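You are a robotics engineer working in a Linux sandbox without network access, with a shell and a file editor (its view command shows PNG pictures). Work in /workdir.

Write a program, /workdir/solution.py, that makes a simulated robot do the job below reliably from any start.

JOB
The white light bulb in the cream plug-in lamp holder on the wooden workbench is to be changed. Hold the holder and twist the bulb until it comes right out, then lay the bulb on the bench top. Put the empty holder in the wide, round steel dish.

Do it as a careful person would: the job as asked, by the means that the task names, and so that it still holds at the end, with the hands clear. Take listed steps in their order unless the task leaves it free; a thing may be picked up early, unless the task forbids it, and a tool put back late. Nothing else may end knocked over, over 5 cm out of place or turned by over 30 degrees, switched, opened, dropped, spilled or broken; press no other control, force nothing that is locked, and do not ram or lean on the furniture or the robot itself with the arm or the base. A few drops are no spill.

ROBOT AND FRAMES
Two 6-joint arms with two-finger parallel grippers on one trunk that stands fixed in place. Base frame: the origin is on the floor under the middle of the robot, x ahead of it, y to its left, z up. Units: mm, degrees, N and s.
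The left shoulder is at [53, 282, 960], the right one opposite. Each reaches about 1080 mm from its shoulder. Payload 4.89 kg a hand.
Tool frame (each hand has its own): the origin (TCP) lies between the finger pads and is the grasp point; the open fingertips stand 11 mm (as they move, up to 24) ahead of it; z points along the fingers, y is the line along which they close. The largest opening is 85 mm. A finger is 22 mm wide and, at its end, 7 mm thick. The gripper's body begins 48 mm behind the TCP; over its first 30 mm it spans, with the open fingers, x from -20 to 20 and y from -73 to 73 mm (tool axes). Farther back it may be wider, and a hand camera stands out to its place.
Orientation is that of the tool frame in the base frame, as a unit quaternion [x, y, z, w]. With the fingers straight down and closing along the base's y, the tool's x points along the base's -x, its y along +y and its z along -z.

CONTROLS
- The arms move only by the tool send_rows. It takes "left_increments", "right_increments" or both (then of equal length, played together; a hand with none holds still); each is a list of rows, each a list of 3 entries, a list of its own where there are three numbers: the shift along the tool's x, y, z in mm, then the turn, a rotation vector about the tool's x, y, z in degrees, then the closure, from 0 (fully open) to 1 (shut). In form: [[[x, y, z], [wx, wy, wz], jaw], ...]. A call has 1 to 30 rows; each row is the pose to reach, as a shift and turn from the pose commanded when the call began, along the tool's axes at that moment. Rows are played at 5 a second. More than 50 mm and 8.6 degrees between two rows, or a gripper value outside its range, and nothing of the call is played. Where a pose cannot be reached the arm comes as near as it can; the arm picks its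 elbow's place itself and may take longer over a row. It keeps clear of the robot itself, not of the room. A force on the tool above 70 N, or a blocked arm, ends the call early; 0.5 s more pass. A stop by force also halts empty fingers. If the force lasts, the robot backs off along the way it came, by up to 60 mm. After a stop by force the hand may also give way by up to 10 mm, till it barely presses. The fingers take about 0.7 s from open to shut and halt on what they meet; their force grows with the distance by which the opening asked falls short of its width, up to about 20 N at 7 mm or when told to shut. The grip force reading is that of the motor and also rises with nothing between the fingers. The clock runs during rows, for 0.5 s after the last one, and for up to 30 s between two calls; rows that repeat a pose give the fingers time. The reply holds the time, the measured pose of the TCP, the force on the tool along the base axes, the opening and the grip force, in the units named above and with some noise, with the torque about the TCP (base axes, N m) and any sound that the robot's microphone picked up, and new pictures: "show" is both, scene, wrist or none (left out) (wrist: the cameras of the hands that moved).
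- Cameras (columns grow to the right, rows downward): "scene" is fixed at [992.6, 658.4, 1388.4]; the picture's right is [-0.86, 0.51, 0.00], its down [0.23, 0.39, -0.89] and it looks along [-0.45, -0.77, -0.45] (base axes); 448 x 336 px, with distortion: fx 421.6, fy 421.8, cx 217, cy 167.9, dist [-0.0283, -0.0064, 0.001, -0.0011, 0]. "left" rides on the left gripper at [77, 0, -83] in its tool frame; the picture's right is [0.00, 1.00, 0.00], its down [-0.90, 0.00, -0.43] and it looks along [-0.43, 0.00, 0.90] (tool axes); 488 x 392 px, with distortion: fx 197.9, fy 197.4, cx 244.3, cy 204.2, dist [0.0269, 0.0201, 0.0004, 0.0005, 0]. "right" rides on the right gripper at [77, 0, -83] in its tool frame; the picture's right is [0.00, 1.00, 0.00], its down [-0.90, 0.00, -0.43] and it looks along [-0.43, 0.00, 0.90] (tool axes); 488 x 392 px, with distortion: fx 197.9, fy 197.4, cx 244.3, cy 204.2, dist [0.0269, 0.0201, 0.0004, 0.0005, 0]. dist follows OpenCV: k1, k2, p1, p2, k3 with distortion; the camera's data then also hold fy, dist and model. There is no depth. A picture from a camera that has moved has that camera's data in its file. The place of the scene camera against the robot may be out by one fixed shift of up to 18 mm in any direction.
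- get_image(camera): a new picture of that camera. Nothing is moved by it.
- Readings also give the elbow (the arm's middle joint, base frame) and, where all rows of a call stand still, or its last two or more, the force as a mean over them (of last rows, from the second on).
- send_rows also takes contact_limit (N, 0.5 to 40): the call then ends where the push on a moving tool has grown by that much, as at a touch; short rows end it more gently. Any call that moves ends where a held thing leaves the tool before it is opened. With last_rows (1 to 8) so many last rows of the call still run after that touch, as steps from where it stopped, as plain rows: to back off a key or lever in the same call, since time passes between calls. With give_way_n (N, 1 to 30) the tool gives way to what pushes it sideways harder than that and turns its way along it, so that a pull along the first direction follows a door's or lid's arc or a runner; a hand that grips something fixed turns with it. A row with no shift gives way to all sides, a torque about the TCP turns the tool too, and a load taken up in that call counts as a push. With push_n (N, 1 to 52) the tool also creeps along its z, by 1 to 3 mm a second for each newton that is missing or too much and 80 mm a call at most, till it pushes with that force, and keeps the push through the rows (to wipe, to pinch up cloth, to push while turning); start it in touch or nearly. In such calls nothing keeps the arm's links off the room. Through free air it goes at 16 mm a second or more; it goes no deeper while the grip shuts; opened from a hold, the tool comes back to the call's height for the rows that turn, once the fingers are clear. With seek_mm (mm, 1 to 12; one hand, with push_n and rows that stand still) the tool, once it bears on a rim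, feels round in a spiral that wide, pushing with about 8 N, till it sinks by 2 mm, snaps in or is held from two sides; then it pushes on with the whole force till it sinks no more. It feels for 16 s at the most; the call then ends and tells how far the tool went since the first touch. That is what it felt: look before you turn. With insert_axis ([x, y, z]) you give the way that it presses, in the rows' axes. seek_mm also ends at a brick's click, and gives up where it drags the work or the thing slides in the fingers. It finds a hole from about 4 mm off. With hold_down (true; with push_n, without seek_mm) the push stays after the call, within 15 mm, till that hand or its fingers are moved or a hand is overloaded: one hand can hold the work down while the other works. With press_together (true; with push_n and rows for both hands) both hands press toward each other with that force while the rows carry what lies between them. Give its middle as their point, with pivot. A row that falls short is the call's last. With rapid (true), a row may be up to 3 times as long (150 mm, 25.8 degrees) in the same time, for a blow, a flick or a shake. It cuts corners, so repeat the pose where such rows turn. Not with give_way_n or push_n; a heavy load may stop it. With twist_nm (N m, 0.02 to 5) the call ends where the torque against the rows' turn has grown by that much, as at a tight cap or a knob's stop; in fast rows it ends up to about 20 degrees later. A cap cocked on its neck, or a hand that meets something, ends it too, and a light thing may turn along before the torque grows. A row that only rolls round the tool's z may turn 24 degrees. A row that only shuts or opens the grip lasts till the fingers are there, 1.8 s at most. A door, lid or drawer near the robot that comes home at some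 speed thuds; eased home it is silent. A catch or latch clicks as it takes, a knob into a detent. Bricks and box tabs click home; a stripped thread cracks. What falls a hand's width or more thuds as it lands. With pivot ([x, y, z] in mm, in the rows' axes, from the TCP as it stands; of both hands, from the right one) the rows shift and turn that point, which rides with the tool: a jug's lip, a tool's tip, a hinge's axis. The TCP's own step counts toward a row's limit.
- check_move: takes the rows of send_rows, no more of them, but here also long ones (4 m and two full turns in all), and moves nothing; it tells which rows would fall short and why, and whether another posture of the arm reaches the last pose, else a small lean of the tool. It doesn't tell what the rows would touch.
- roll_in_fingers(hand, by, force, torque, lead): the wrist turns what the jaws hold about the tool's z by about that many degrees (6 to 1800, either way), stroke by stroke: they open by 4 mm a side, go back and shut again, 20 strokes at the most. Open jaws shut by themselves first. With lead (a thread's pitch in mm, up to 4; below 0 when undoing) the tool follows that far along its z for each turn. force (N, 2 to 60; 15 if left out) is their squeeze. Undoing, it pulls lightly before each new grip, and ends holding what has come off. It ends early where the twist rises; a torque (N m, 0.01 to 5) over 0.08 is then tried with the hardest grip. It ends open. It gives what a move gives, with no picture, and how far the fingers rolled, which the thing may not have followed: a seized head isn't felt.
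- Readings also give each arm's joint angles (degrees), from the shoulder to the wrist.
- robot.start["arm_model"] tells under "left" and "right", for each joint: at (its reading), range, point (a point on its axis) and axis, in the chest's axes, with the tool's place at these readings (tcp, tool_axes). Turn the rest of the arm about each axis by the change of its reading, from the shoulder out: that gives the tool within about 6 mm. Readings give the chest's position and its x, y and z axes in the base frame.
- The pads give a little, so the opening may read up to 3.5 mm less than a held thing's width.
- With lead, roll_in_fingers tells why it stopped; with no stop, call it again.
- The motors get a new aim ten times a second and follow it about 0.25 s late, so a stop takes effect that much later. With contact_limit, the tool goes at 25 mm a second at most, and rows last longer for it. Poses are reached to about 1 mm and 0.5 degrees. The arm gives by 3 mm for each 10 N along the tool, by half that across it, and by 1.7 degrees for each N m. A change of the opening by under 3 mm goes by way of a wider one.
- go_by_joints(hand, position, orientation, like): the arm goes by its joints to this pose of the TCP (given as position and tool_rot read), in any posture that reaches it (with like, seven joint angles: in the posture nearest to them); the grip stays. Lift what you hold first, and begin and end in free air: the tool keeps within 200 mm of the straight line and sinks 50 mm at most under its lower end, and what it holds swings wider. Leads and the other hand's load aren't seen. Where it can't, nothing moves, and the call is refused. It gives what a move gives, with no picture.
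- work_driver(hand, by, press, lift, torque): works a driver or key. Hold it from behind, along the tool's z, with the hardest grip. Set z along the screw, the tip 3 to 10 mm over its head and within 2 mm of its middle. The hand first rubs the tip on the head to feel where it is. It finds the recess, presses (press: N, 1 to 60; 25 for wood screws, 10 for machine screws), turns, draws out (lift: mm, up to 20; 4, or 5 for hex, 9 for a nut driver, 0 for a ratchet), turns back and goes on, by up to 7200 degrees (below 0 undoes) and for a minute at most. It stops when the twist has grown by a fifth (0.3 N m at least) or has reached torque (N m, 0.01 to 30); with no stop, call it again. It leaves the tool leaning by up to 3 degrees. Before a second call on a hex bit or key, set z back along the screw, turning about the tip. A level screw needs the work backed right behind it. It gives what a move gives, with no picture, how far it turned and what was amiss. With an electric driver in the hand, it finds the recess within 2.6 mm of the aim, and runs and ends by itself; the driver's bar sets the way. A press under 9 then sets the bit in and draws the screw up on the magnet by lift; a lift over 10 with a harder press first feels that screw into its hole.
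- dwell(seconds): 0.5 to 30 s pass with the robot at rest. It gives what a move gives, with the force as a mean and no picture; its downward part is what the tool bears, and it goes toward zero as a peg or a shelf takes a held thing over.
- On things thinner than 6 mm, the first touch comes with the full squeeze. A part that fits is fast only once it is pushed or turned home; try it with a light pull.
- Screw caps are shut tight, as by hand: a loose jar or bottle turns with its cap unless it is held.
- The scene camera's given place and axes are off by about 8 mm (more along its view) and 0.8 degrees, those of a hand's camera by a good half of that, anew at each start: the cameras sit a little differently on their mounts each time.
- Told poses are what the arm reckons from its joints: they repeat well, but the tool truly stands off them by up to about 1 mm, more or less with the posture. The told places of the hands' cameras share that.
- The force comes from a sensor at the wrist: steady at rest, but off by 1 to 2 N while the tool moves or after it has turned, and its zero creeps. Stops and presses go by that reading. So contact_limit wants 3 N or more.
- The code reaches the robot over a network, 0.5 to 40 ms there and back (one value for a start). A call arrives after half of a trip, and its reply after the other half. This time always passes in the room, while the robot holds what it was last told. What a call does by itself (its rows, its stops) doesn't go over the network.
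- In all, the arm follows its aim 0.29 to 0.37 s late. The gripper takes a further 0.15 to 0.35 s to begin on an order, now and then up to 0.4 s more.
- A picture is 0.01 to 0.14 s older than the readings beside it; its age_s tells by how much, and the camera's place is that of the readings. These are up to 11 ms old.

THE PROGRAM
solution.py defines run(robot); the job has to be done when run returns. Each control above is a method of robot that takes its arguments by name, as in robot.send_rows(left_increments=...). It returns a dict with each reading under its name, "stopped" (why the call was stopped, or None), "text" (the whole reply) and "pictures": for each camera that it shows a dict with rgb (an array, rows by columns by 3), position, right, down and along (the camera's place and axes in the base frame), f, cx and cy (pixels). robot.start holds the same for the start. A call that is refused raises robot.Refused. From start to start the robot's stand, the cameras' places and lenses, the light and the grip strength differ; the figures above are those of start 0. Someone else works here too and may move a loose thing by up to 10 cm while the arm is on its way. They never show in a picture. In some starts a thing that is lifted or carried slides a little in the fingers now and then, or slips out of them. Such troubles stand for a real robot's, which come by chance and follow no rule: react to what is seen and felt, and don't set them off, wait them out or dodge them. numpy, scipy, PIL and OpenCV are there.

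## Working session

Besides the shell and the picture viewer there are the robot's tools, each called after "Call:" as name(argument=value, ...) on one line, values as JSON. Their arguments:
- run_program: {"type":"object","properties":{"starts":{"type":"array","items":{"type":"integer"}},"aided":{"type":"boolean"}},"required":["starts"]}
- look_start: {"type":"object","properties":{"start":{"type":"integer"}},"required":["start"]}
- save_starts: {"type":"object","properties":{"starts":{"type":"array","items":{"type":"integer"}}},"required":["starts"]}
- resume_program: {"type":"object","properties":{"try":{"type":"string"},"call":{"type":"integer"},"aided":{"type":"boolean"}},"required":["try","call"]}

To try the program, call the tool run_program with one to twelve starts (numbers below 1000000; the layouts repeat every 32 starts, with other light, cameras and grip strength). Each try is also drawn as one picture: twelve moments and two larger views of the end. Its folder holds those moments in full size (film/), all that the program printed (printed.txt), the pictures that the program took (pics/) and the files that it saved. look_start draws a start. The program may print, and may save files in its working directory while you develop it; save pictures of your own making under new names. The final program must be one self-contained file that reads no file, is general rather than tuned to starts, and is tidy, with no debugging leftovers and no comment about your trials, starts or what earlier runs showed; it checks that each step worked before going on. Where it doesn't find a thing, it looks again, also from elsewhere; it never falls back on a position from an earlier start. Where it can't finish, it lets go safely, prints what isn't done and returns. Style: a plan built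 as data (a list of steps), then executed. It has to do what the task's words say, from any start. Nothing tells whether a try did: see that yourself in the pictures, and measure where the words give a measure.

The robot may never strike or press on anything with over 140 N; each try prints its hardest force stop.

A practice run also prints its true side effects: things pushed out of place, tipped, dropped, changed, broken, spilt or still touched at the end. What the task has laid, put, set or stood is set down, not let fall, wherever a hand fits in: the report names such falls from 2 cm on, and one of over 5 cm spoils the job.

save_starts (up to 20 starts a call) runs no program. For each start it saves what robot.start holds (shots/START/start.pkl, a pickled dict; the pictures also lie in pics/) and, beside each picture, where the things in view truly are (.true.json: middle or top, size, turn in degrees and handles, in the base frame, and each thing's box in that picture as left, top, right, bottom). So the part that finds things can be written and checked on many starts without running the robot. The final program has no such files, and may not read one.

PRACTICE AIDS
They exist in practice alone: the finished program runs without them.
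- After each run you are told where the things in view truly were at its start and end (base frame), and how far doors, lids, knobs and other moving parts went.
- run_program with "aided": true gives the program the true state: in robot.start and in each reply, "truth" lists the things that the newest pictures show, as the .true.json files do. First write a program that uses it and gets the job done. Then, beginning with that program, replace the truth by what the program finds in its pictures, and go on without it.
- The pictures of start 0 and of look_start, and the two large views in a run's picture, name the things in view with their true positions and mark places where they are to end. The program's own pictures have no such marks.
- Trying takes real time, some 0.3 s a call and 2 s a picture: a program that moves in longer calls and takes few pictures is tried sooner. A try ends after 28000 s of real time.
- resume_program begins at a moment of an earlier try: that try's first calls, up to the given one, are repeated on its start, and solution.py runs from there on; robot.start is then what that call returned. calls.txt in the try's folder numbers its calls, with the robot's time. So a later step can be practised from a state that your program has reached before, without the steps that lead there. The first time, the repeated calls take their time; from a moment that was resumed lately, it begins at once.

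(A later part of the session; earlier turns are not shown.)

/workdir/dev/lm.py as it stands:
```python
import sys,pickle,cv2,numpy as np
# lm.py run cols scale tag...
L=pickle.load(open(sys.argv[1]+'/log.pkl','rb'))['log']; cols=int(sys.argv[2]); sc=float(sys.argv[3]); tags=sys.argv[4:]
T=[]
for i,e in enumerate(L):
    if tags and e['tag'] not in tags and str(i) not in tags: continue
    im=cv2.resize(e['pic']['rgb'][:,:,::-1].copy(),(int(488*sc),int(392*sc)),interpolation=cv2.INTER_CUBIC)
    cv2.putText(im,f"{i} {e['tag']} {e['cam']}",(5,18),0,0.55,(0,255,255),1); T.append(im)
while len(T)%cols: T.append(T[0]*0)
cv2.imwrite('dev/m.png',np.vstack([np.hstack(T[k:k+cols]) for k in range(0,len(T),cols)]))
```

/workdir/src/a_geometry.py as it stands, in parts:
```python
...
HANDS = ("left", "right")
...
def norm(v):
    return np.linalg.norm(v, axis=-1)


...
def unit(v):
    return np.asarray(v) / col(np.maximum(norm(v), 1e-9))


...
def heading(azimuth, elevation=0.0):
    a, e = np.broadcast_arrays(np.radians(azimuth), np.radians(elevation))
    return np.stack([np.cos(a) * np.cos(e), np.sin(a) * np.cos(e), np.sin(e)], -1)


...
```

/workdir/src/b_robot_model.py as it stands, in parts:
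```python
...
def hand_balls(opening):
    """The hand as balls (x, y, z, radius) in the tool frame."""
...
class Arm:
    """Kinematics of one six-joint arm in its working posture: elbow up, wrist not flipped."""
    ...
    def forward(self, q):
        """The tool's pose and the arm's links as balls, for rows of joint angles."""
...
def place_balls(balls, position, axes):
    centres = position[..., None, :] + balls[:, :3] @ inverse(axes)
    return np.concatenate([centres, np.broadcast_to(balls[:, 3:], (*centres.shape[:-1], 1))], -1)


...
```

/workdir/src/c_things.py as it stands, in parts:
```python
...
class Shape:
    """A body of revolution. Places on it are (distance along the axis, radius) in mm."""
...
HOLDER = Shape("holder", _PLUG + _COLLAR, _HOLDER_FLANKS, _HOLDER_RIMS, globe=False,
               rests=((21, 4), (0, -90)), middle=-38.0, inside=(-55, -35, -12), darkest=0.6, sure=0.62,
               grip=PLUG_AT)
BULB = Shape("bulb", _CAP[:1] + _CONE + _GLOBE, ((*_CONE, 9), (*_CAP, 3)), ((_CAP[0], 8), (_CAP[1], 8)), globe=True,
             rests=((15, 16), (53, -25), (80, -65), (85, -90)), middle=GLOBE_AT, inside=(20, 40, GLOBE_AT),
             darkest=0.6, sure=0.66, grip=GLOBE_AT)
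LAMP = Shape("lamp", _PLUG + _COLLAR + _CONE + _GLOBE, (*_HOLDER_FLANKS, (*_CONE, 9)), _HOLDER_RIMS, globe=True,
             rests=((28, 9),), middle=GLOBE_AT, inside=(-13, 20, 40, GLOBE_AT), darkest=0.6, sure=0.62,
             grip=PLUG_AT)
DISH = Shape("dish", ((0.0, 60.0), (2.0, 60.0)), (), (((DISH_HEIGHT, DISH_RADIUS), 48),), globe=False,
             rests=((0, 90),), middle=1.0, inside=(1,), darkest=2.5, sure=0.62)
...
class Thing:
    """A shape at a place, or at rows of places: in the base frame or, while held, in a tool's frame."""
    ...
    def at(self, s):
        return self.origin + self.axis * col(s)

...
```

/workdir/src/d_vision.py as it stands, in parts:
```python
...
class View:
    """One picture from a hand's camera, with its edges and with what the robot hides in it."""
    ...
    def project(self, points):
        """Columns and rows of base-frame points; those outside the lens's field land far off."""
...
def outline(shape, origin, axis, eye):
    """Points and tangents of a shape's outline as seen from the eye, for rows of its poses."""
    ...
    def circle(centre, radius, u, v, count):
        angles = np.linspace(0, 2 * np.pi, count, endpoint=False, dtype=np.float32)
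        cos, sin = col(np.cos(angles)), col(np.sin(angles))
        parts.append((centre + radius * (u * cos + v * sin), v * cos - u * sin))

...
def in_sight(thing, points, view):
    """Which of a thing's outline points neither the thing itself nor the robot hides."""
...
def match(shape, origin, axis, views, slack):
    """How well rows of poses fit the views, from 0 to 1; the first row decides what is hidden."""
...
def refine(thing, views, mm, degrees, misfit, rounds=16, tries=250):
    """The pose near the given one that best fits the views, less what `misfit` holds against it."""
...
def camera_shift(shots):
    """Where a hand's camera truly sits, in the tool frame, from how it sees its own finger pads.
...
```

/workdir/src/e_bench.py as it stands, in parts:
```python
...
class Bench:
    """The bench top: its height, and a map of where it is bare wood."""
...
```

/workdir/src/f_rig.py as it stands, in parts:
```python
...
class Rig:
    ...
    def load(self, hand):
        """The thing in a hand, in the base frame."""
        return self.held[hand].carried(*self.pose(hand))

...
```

```bash
cd /workdir && cut -c1-250 runs/010_start12/full.txt; python3 dev/lm.py runs/010_start12 4 1.0; wc -l src/*
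```

```text
   0.0 STEP look over the bench bench None
   3.9 #1 send survey/overview/travel left 16 [ 784.    69.9 1142.1] z [ 3.  0. -9.] w 85.2 q [ 18.  33.  54. 106.  96.  17.] F [-0.5, 0.5, 0.0]  
   3.9 #2 PIC 0 survey/overview left [('holder', [873.0, 133.0, 901.0], 77), ('s dish', [830.0, -200.0, 901.0], 0), ('t bulb', [874.0, 60.0, 918.0], 77)]
   7.1 #3 send survey/overview/travel left 12 [ 872.8  299.7 1154.4] z [  2.  -0. -10.] w 85.2 q [-1. 43. 31. 84. 90. -1.] F [-0.8, 1.2, -0.2]  
   7.1 #4 PIC 1 survey/overview left [('holder', [873.0, 133.0, 901.0], 77), ('s dish', [830.0, -200.0, 901.0], 0), ('t bulb', [874.0, 60.0, 918.0], 77)]
   7.1 SHIFT [-4.9  0.  -1.2]
  10.7 #5 send survey/overview/travel right 13 [ 784.1  -69.7 1141.8] z [ 3. -0. -9.] w 85.2 q [ 18.  33.  54. 106.  96.  17.] F [0.9, 0.4, -0.8]  
  10.7 #6 PIC 2 survey/overview right [('holder', [873.0, 133.0, 901.0], 77), ('s dish', [830.0, -200.0, 901.0], 0), ('t bulb', [874.0, 60.0, 918.0], 77)]
  13.9 #7 send survey/overview/travel right 12 [ 871.5 -300.6 1154.7] z [  2.   0. -10.] w 85.2 q [-1. 43. 31. 85. 90. -1.] F [0.7, 0.3, 0.1]  
  13.9 #8 PIC 3 survey/overview right [('holder', [873.0, 133.0, 901.0], 77), ('s dish', [830.0, -200.0, 901.0], 0), ('t bulb', [874.0, 60.0, 918.0], 77)]
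  13.9 SHIFT [-1.7 -0.1 -5.9]
  13.9 SEARCH 4.3s lamp m=0.65 at [874.9 132.7 899.4] az -89 sl 15 err [ 1.9 -0.3 -1.6] | lamp m=0.51 at [968.4  53.8 899.6] az -173 sl 14 err [ 95.4 -79.2  -1.4] | lamp m=0.49 at [ 850.2 -310.6  905.8] az 157 sl 16 err [ -22.8 -443.6    4.8]
  13.9 SEARCH 0.5s dish m=0.82 at [ 831.  -196.8  901.1] az -51 sl 89 err [1.  3.2 0.1] | dish m=0.42 at [ 908.2 -371.9  897.8] az 60 sl 90 err [  78.2 -171.9   -3.2]
  13.9 OK
  13.9 STEP take the lamp by its holder bench 878.5
  23.6 #9 send take_lamp/find/close_look/travel left 12 [ 855.7   56.2 1050.6] z [ 3. -2. -9.] w 85.2 q [ 14.  44.  49. 112.  83. -20.] F [-0.7, 0.8, 1.1]  
  23.6 #10 PIC 4 take_lamp/find/close_look left [('holder', [873.0, 133.0, 901.0], 77), ('s dish', [830.0, -200.0, 901.0], 0), ('t bulb', [874.0, 60.0, 918.0], 77)]
  27.6 #11 send take_lamp/find/close_look/travel left 16 [ 854.6   25.6 1050.5] z [ 3.  2. -9.] w 85.2 q [ 22.  57.  24.  92. 107.  56.] F [0.8, 0.0, 0.0]  
  27.6 #12 PIC 5 take_lamp/find/close_look left [('holder', [873.0, 133.0, 901.0], 77), ('s dish', [830.0, -200.0, 901.0], 0), ('t bulb', [874.0, 60.0, 918.0], 77)]
  27.6 SEARCH 2.0s lamp m=0.78 at [873.  132.  900.3] az -89 sl 15 err [-0.  -1.  -0.7] | lamp m=0.53 at [934.1 -48.8 905.3] az 179 sl 2 err [  61.1 -181.8    4.3] | lamp m=0.50 at [965.3  53.5 898.4] az -172 sl 16 err [ 92.3 -79.5  -2.6]
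  27.6 PLAN plan_grasp 1.2s [872.5 144.6 907.3]
  27.6 PLAN plan_grasp 1.2s [872.5 144.6 907.3]
  27.6 PLAN plan_grasp 1.2s [872.5 144.6 907.3]
  37.7 #13 send take_lamp/pick_up/travel left 16 [ 870.   176.9 1012.4] z [  0.  -3. -10.] w 53.2 q [ 3. 49. 42. 93. 73. 94.] F [1.0, -0.9, -0.8]  
  37.7 #14 PIC 6 take_lamp/pick_up/still_there left [('holder', [873.0, 133.0, 901.0], 77), ('s dish', [830.0, -200.0, 901.0], 0), ('t bulb', [874.0, 60.0, 918.0], 77)]
  37.7 FIT lamp m=0.51 at [871.9 131.6 899.1] az -88 sl 12 err [-1.1 -1.4 -1.9]
  41.6 #15 send take_lamp/pick_up/feel left 15 [869.8 157.2 950. ] z [  0.  -3. -10.] w 53.2 q [  4.  50.  48. 101.  73.  97.] F [-0.2, -0.3, -0.1]  
  41.6 #16 PIC 7 take_lamp/pick_up/still_there left [('holder', [873.0, 133.0, 901.0], 77), ('s dish', [830.0, -200.0, 901.0], 0), ('t bulb', [874.0, 60.0, 918.0], 77)]
  41.6 FIT lamp m=0.49 at [871.6 131.7 899.6] az -88 sl 13 err [-1.4 -1.3 -1.4]
  44.8 #17 send take_lamp/pick_up/close_on/feel left 11 [871.5 144.1 906.6] z [  0.  -3. -10.] w 53.2 q [  5.  52.  50. 106.  74.  97.] F [0.5, -0.4, 0.4]  
  46.6 #18 send take_lamp/pick_up/close_on/set_fingers left 3 [871.5 144.1 906.8] z [  0.  -3. -10.] w 32.0 q [  5.  52.  50. 106.  74.  97.] F [0.6, -0.4, 0.4]  
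  48.4 #19 send take_lamp/pick_up left 6 [871.  144.1 942.5] z [  0.  -3. -10.] w 32.0 q [  5.  51.  47. 102.  74.  98.] F [0.5, -0.5, -0.2]  
  48.4 #20 PIC 8 take_lamp/pick_up/measure_load left [('holder', [871.0, 133.0, 937.0], 77), ('s dish', [830.0, -200.0, 901.0], 0), ('t bulb', [873.0, 60.0, 954.0], 77)]
  48.4 FIT lamp m=0.54 at [871.2 132.4 935.3] az -88 sl 14 err [ 0.2 -0.6 -1.7]
  48.4 FIT lamp m=0.54 at [871.2 132.4 935.3] az -88 sl 14 err [ 0.2 -0.6 -1.7]
  48.4 OK
  48.4 STEP twist the bulb right out bench 878.5
  51.7 #21 send twist_bulb_out/make_way/travel right 11 [ 680.1 -400.2 1178.5] z [  0.   0. -10.] w 85.2 q [-11.  16.  66.  83.  90. -11.] F [0.0, 0.0, 0.1]  
  51.7 PLAN plan_twisting 0.4s [847.2 348.7 946.9]
  55.8 #22 send twist_bulb_out/travel left 15 [846.1 348.9 945.5] z [ 2. -5. -8.] w 32.0 q [-14.  38.  77. 123.  58.  70.] F [0.7, -0.6, -0.4]  
  55.8 #23 PIC 9 twist_bulb_out/measure_load left [('holder', [846.0, 337.0, 942.0], 67), ('s dish', [830.0, -200.0, 901.0], 0), ('t bulb', [833.0, 270.0, 972.0], 67)]
  55.8 FIT lamp m=0.51 at [846.8 335.7 940.7] az -102 sl 24 err [ 0.8 -1.3 -1.3]
  55.8 FIT lamp m=0.51 at [846.8 335.7 940.7] az -102 sl 24 err [ 0.8 -1.3 -1.3]
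  61.9 #24 send twist_bulb_out/travel right 26 [ 814.5  172.9 1009.9] z [ 2.  9. -4.] w 85.2 q [ 19.  57.  55. 160.  41. 140.] F [4.4, -2.3, -4.9]  
  63.1 #25 send twist_bulb_out/travel right 3 [ 818.3  196.3 1004.8] z [ 2.  9. -4.] w 85.2 q [ 20.  62.  48. 159.  39. 146.] F [4.6, -2.2, -4.3]  
  63.1 #26 PIC 10 twist_bulb_out/measure_load left [('holder', [847.0, 337.0, 942.0], 67), ('s dish', [830.0, -200.0, 901.0], 0), ('t bulb', [833.0, 270.0, 972.0], 67)]
  63.1 #27 PIC 11 twist_bulb_out/measure_load right [('holder', [847.0, 337.0, 942.0], 67), ('s dish', [830.0, -200.0, 901.0], 0), ('t bulb', [833.0, 270.0, 972.0], 67)]
  63.1 FIT lamp m=0.50 at [845.6 337.7 945.3] az -101 sl 22 err [-1.4  0.7  3.3]
  63.1 FIT lamp m=0.50 at [845.8 337.6 945.3] az -101 sl 22 err [-1.2  0.6  3.3]
  67.5 #28 send twist_bulb_out/close_on/feel right 14 [830.2 251.3 980.3] z [ 2.  9. -4.] w 85.2 q [ 23.  73.  31. 157.  39. 150.] F [-0.2, 0.4, 0.2]  
  70.0 #29 send twist_bulb_out/close_on/set_fingers right 3 [829.5 251.1 980.9] z [ 2.  9. -4.] w 58.8 q [ 23.  73.  31. 157.  39. 150.] F [-2.7, -1.5, 0.3]  
 108.5 #30 roll twist_bulb_out right 0 [826.6 238.5 984.2] z [ 2.  9. -4.] w 58.8 q [  22.   70.   36.  158.   39. -151.] F [-6.1, 3.5, 7.0] it has come off its thread and is still held 
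 109.7 #31 send twist_bulb_out/set_fingers right 3 [826.5 238.5 984.1] z [ 2.  9. -4.] w 58.8 q [  22.   70.   36.  158.   39. -151.] F [-6.7, 3.8, 7.2]  
 111.7 #32 send twist_bulb_out/back_off/feel right 7 [822.2 213.5 994.8] z [ 2.  9. -4.] w 58.8 q [  21.   66.   43.  160.   38. -152.] F [0.8, -0.2, -0.4]  
 111.7 #33 PIC 12 twist_bulb_out/measure_load left [('holder', [846.0, 336.0, 944.0], 68), ('s dish', [830.0, -200.0, 901.0], 0), ('t bulb', [827.0, 233.0, 987.0], 68)]
 111.7 #34 PIC 13 twist_bulb_out/measure_load right [('holder', [846.0, 336.0, 944.0], 68), ('s dish', [830.0, -200.0, 901.0], 0), ('t bulb', [827.0, 233.0, 987.0], 68)]
 111.7 FIT bulb m=0.29 at [826.7 232.7 987.2] az -99 sl 21 err [-0.3 -0.3  0.2]
 111.7 FIT bulb m=0.34 at [825.5 237.4 978.8] az -100 sl 34 err [-1.5  4.4 -8.2]
 111.7 OK
 111.7 STEP lay the bulb on the bench top bench 878.5
 114.8 #35 send lay_bulb/make_way/travel left 9 [846.3 450.2 948.5] z [ 3. -5. -8.] w 32.0 q [-22.  39.  74. 116.  57.  61.] F [0.4, -0.8, 0.0]  
 114.8 PLAN plan_set_down 0.9s [781.1 206.4 914.9]
 121.6 #36 send lay_bulb/travel right 26 [804.4 210.7 986.1] z [ 2.  9. -5.] w 58.8 q [ 22.  60.  52. 160.  45. -22.] F [6.3, -2.4, -4.6]  
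 127.4 #37 send lay_bulb/travel right 26 [786.3 206.8 977.6] z [ 3.  8. -5.] w 58.8 q [ 24.  56.  58. 160.  52. 113.] F [8.0, -3.5, -7.8]  
 129.8 #38 send lay_bulb/travel right 9 [780.6 206.3 974.7] z [ 3.  8. -6.] w 58.8 q [ 24.  55.  59. 159.  54. 149.] F [6.9, -2.9, -7.8]  
 129.8 #39 PIC 14 lay_bulb/measure_load right [('holder', [847.0, 438.0, 945.0], 68), ('s dish', [830.0, -200.0, 901.0], 0), ('t bulb', [787.0, 223.0, 963.0], 55)]
 129.8 FIT bulb m=0.66 at [792.2 218.8 960.7] az -133 sl 43 err [ 5.2 -4.2 -2.3]
 129.8 FIT bulb m=0.66 at [793.3 217.3 960.5] az -140 sl 44 err [ 6.3 -5.7 -2.5]
 129.8 PLAN plan_set_down 0.4s [783.1 227.1 910.6]
 136.3 #40 send lay_bulb/travel right 26 [783.3 226.  970.8] z [ 7.  1. -7.] w 58.8 q [ 40.  60.  45. 147. 115.  38.] F [5.1, -1.3, -5.5]  
 137.8 #41 send lay_bulb/travel right 4 [782.6 227.4 970.6] z [ 8. -0. -6.] w 58.8 q [ 41.  62.  42. 146. 120.  30.] F [4.1, -0.7, -4.7]  
 137.8 #42 PIC 15 lay_bulb/measure_load right [('holder', [847.0, 438.0, 945.0], 68), ('s dish', [830.0, -200.0, 901.0], 0), ('t bulb', [800.0, 226.0, 957.0], 50)]
 137.8 FIT bulb m=0.59 at [804.6 233.1 958.3] az -164 sl 30 err [4.6 7.1 1.3]
 137.8 FIT bulb m=0.58 at [803.8 226.9 957.4] az 176 sl 34 err [3.8 0.9 0.4]
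 137.8 PLAN plan_set_down 0.4s [779.  226.  910.7]
 140.1 #43 send lay_bulb/travel right 5 [779.5 225.5 971.3] z [ 8.  1. -6.] w 58.8 q [ 39.  59.  50. 155. 112.  20.] F [4.4, -0.9, -4.3]  
 140.1 #44 PIC 16 lay_bulb/measure_load right [('holder', [847.0, 438.0, 945.0], 68), ('s dish', [830.0, -200.0, 901.0], 0), ('t bulb', [796.0, 227.0, 957.0], 50)]
 140.1 FIT bulb m=0.55 at [795.3 230.3 959.5] az -163 sl 34 err [-0.7  3.3  2.5]
 140.1 FIT bulb m=0.56 at [799.6 229.2 958.3] az -170 sl 34 err [3.6 2.2 1.3]
 142.7 #45 send lay_bulb/lower/feel right 8 [778.8 225.5 940. ] z [ 8.  1. -6.] w 58.8 q [ 39.  60.  51. 158. 112.  20.] F [0.4, -0.3, 0.0]  
 144.4 #46 send lay_bulb/lower/feel right 17 [778.4 226.1 932.6] z [ 8.  1. -6.] w 58.8 q [ 39.  61.  52. 159. 112.  20.] F [0.1, 0.4, 0.5] stopped in row 6 (right hand): the force on the tool changed by as much as was asked; the  
 147.3 #47 send lay_bulb/lower/feel right 11 [778.2 226.2 912. ] z [ 8.  1. -6.] w 58.8 q [ 39.  63.  52. 161. 112.  20.] F [-0.5, 0.6, 4.1]  
  110 src/a_geometry.py
  105 src/b_robot_model.py
   86 src/c_things.py
  212 src/d_vision.py
  149 src/e_bench.py
  172 src/f_rig.py
  530 src/g_job.py
 1364 total
```

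View /workdir/dev/m.png

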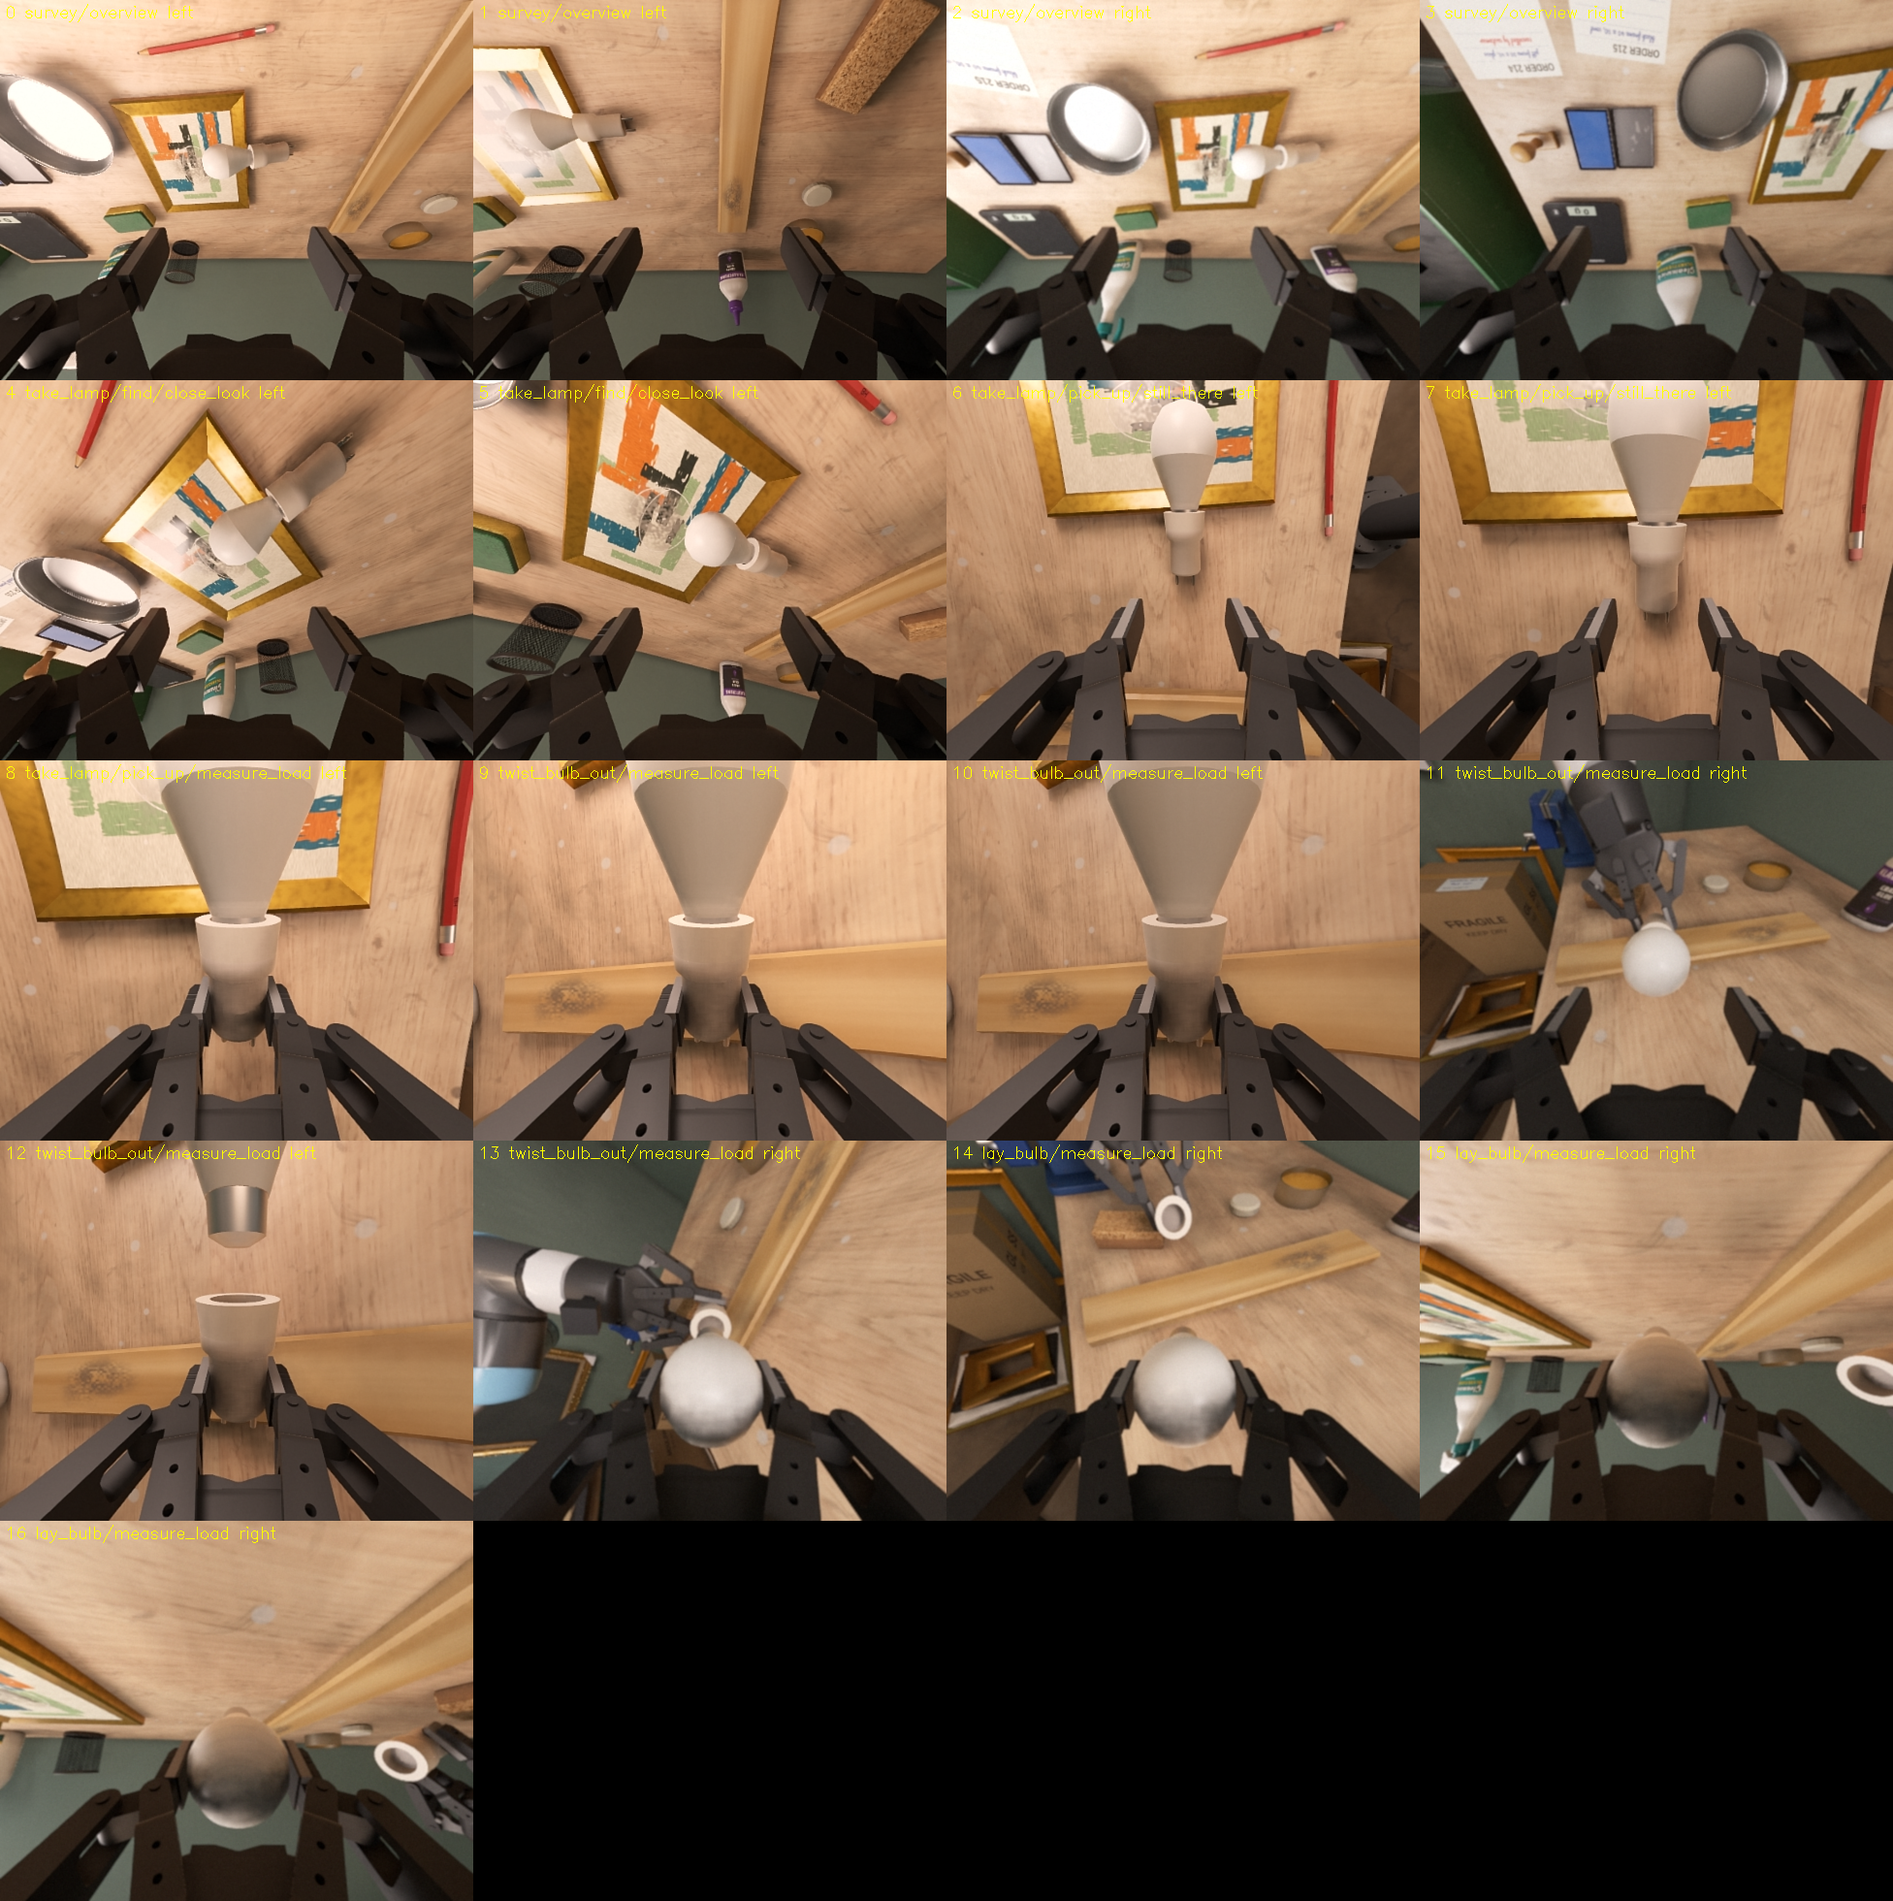

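```bash
cd /workdir && cat > dev/lib.py <<'E'
import glob,pickle,sys,time,numpy as np
np.set_printoptions(precision=1,suppress=True,linewidth=200)
for _f in sorted(glob.glob('/workdir/src/*.py')): exec(compile(open(_f).read(),_f,'exec'))
HN,BN,DN='plug-in lamp holder','light bulb','steel parts dish'
SH={s.name:s for s in (LAMP,HOLDER,BULB,DISH)}
class Log:
    def __init__(s,run):
        d=pickle.load(open(f'/workdir/runs/{run}/log.pkl','rb')); s.log=d['log']; s.start=d['start']; s.d=d
        s.arms={h:Arm(s.start['arm_model'][h],np.array(s.start['chest position'])) for h in HANDS}
        s.shift=s.log[-1].get('shift') or {h:np.zeros(3) for h in HANDS}
    def pose(s,st,h): return np.array(st[h+'_position'],float),Rotation.from_quat(st[h+'_tool_rot']).as_matrix()
    def balls(s,st):
        out=[]
        for h in HANDS:
            q=np.array(st[h+'_joint angles'])[Arm.JOINTS][None]
            out+= [s.arms[h].forward(q)[2][0],place_balls(hand_balls(min(85,st[h+'_gripper_width'])),*s.pose(st,h))]
        return np.vstack(out)
    def view(s,e):
        return View(e['pic'],s.pose(e['state'],e['cam'])[1]@s.shift[e['cam']],s.balls(e['state']))
    def get(s,tag,cam=None): return [e for e in s.log if tag in e['tag'] and cam in (None,e['cam'])]
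    def truth(s,e,n):
        t=[t for t in e['state'].get('truth',[]) if t['name']==n]; return np.array(t[0]['centre']) if t else None
    def shots(s,h):
        E=s.get('survey',h)[:2]
        return [(s.view(e),*s.pose(e['state'],h),e['state'][h+'_gripper_width']) for e in E]
    def calibrate(s):
        for h in HANDS: s.shift[h]=np.zeros(3); s.shift[h]=camera_shift(s.shots(h))
    def bench(s):
        return Bench([[s.view(e) for e in s.get('survey',h)[:2]] for h in HANDS])
def draw(view,things,sc=2,crop=None,mask=False):
    im=cv2.resize(view.picture['rgb'][:,:,::-1].copy(),None,fx=sc,fy=sc,interpolation=cv2.INTER_CUBIC)
    if mask: im[cv2.resize(view.depth,None,fx=sc,fy=sc,interpolation=0)<5000,2]=140
    for t in things:
        p,_=outline(t.shape,t.origin[None],t.axis[None],view.position); seen=in_sight(t,p[0],view); u,v=view.project(p[0])
        for a,b in zip(u[seen],v[seen]): cv2.circle(im,(int((a+.5)*sc),int((b+.5)*sc)),max(1,int(sc/3)),(0,255,0),-1)
    if crop:
        t=things[0]; u,v=view.project(t.at(0 if t.shape is not HOLDER else -30.)[None]); r=int(crop*sc)
        im=cv2.copyMakeBorder(im,r,r,r,r,0); x,y=int(np.clip(u[0],0,487)*sc),int(np.clip(v[0],0,391)*sc); im=im[y:y+2*r,x:x+2*r].copy()
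    return im
def tile(T,cols,name='m'):
    h=max(t.shape[0] for t in T); w=max(t.shape[1] for t in T)
    T=[cv2.copyMakeBorder(t,0,h-t.shape[0],0,w-t.shape[1],0) for t in T]
    while len(T)%cols: T.append(T[0]*0)
    cv2.imwrite(f'/workdir/dev/{name}.png',np.vstack([np.hstack(T[k:k+cols]) for k in range(0,len(T),cols)]))
E
cat > dev/v8.py <<'E'
exec(open('/workdir/dev/lib.py').read())
L=Log('010_start12'); T=[]
for i in (12,):
    e=L.log[i]; H,B=L.truth(e,HN),L.truth(e,BN); a=heading(-101,22); v=L.view(e)
    T.append(draw(v,[Thing(BULB,B-35*a,a),Thing(HOLDER,H+40*a,a)],5,80))
for i in (8,4):
    e=L.log[i]; H,B=L.truth(e,HN),L.truth(e,BN); a=unit(B-H); v=L.view(e); t=refine(Thing(LAMP,H+40*a,a),[v],3,3,lambda r:0.)
    T.append(draw(v,[t],*((2.5,160) if i==8 else (4,100))))
L=Log('008_start2'); L.calibrate(); e=L.get('bulbcheck')[0]; print([t for t in e['state']['truth'] if t['name']==BN]); v=L.view(e); B=L.truth(e,BN); a=np.array([0,0,-1.])
T.append(draw(v,[refine(Thing(BULB,B-35*a,a),[v],3,8,lambda r:0.)],8,50))
tile(T,2)
E
python3 dev/v8.py
```

```text
[{'name': 'light bulb', 'centre': [911.0, 197.0, 928.0], 'size': [60.0, 60.0, 99.0], 'yaw': 33.0, 'tilt': 156, 'foot_top_z': [871.0, 986.0]}]
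```

View /workdir/dev/m.png

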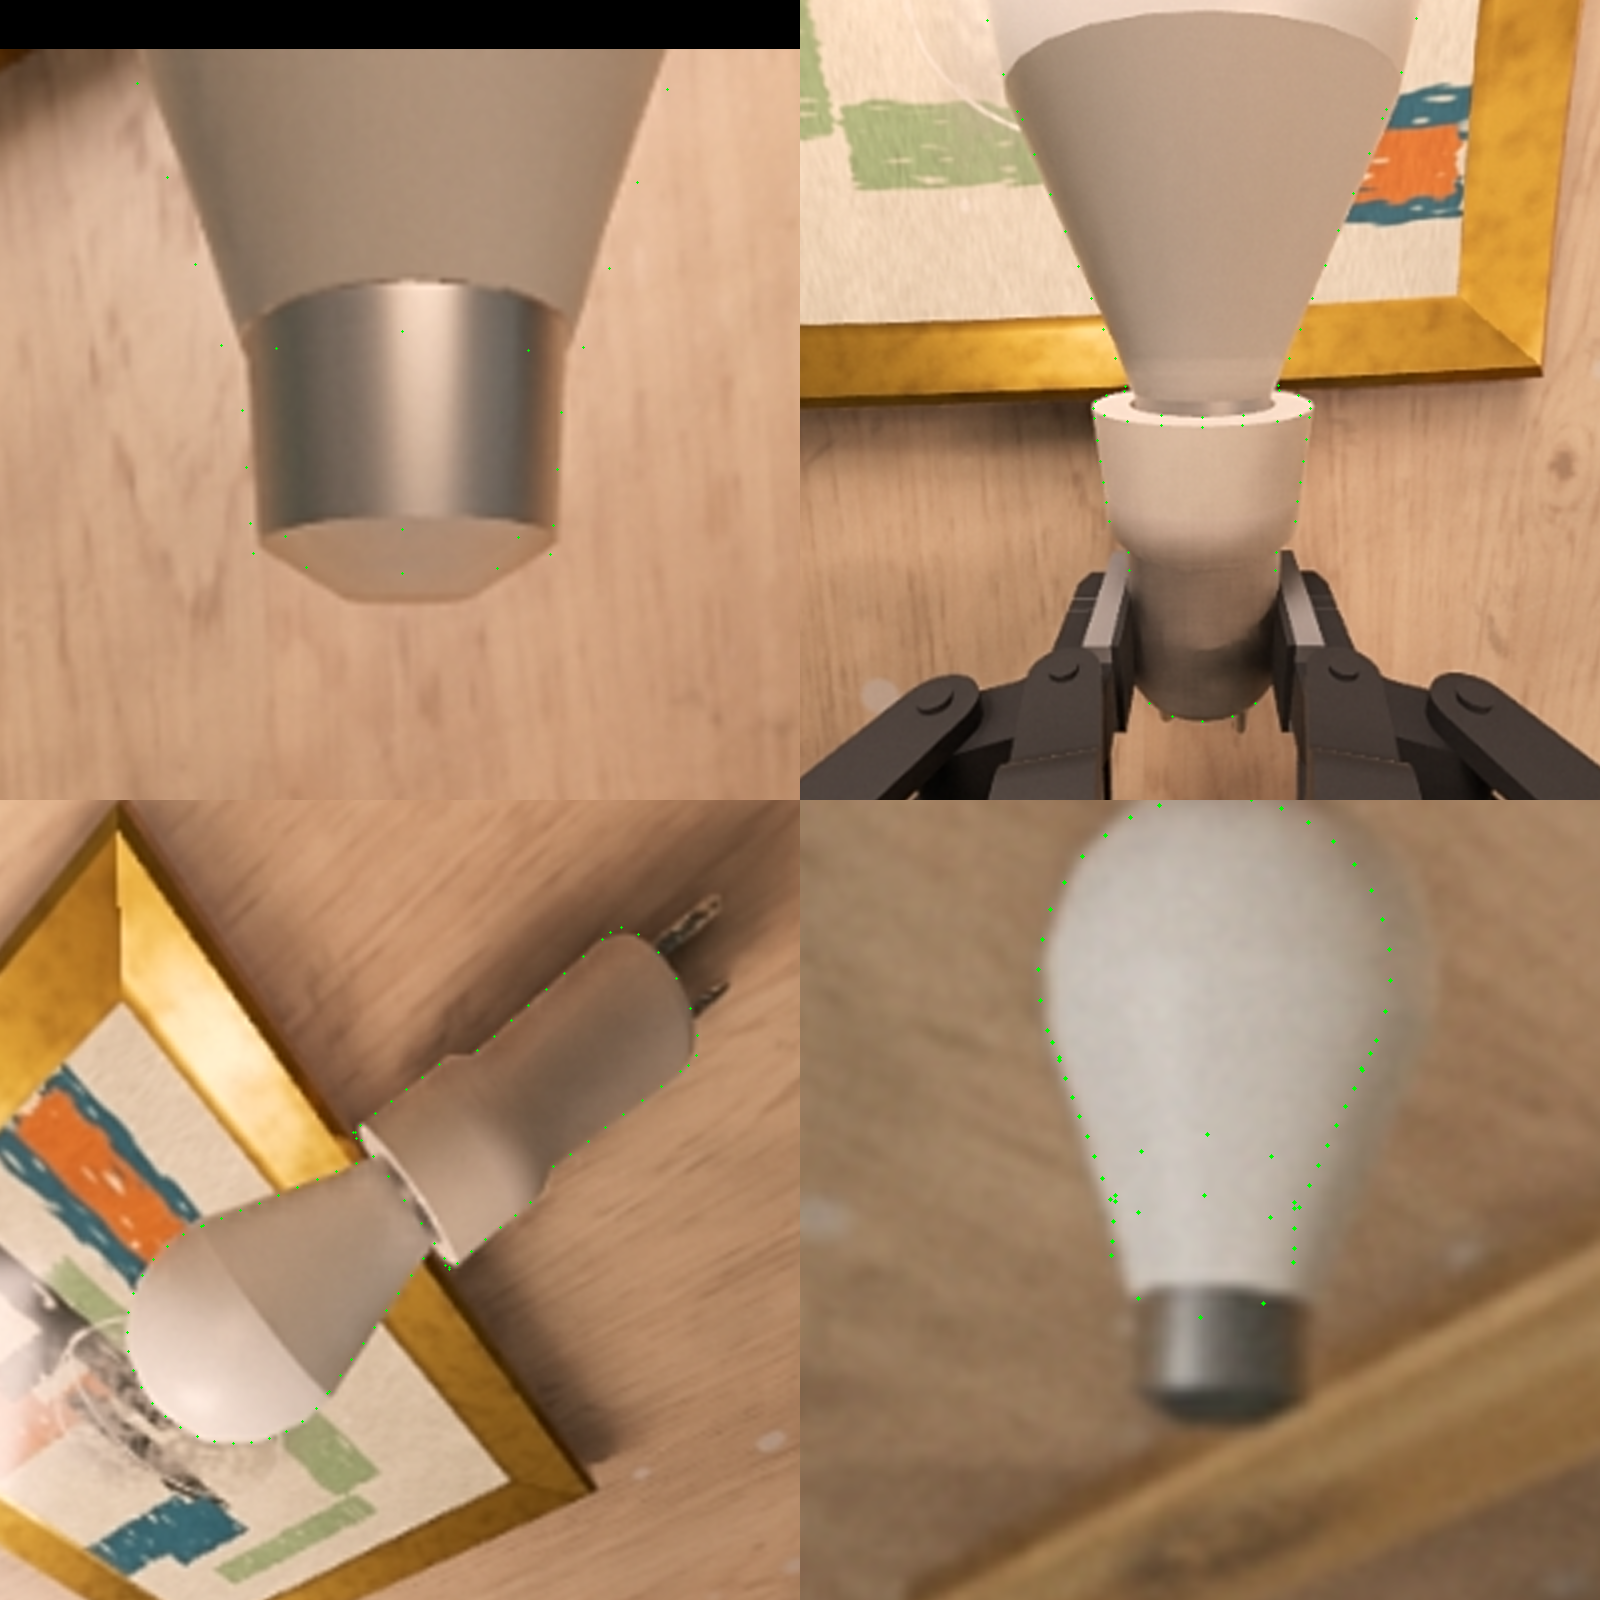

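```bash
cd /workdir && cat > dev/v9.py <<'E'
exec(open('/workdir/dev/lib.py').read())
np.set_printoptions(precision=2)
RUNS=['008_start2']+[f'009_start{i}' for i in range(4,12)]
D=[];O=[]
for r in RUNS:
    L=Log(r); L.calibrate()
    for e in L.log:
        H,B=L.truth(e,HN),L.truth(e,BN)
        if e['tag'] in('pregrasp','pregrasp2','gripped','work','aim2'):
            a=unit(B-H); D.append((L.view(e),(H+B)/2+2.5*a,a))
        if e['tag']=='out' and e['cam']=='left':
            a=unit(B-H); v=L.view(e); t=refine(Thing(BULB,B-35*a,a),[v],1.5,4,lambda r:0.003*norm(r.at(35.)-B)**2); O.append((v,B-35*t.axis,t.axis))
def mk(x):
    PL=((x[0],x[1]),(-30.,x[2])); CO=((-26.,x[3]),(x[4],x[5])); CN=((5.,x[6]),(x[7],x[8]))
    G=tuple((x[9]+x[10]*np.sin(a),x[10]*np.cos(a)) for a in np.radians(range(-10,91,10)))
    return Shape('l',PL+CO+CN+G,((*PL,8),(*CO,6),(*CN,9)),((PL[0],16),(CO[1],20),((x[4],x[11]),12),(CN[1],20)),True,(),0,(),0,0)
x=np.array([-65.5,16.8,16.2,19.6,0,21,14.5,46,28.6,55,30,14.2])
def sc(x):
    global GLOBE_AT,GLOBE_RADIUS
    GLOBE_AT,GLOBE_RADIUS=x[9],x[10]; s=mk(x)
    return np.mean([match(s,o[None],a[None],[v],0.8)[0] for v,o,a in D])
for it in range(2):
    for k in range(len(x)):
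        ds=np.arange(-3,3.1,0.5)*(1 if k in(0,4,7,9) else 0.5)/(1+it); S=[sc(x+np.eye(len(x))[k]*d) for d in ds]; x[k]+=ds[np.argmax(S)]
    print(x,sc(x))
y=np.array([-11,13,4,13.2])
def sb(y):
    CP=((y[0],y[1]),(y[2],y[3])); s=Shape('b',CP+((46,28.6),),((*CP,5),),((CP[0],12),(CP[1],12)),False,(),0,(),0,0)
    return np.mean([match(s,o[None],a[None],[v],0.8)[0] for v,o,a in O])
for it in range(2):
    for k in range(4):
        ds=np.arange(-3,3.1,0.5)*(1 if k in(0,2) else 0.5); S=[sb(y+np.eye(4)[k]*d) for d in ds]; y[k]+=ds[np.argmax(S)]
    print(y,sb(y))
E
time python3 dev/v9.py
```

```text
[-63.    17.05  16.95  19.35   0.    21.    14.    45.    28.1   54.    30.    12.7 ] 0.41493238391499637
[-63.    16.93  16.57  20.1    0.    20.75  13.88  45.    28.1   54.25  30.12  11.95] 0.41683201638854833
[-10.5   11.5    6.5   12.45] 0.27035527189492015
[-10.5   11.5    6.5   12.45] 0.27035527189492015
real	0m27.190s
user	0m32.154s
sys	0m2.366s
```

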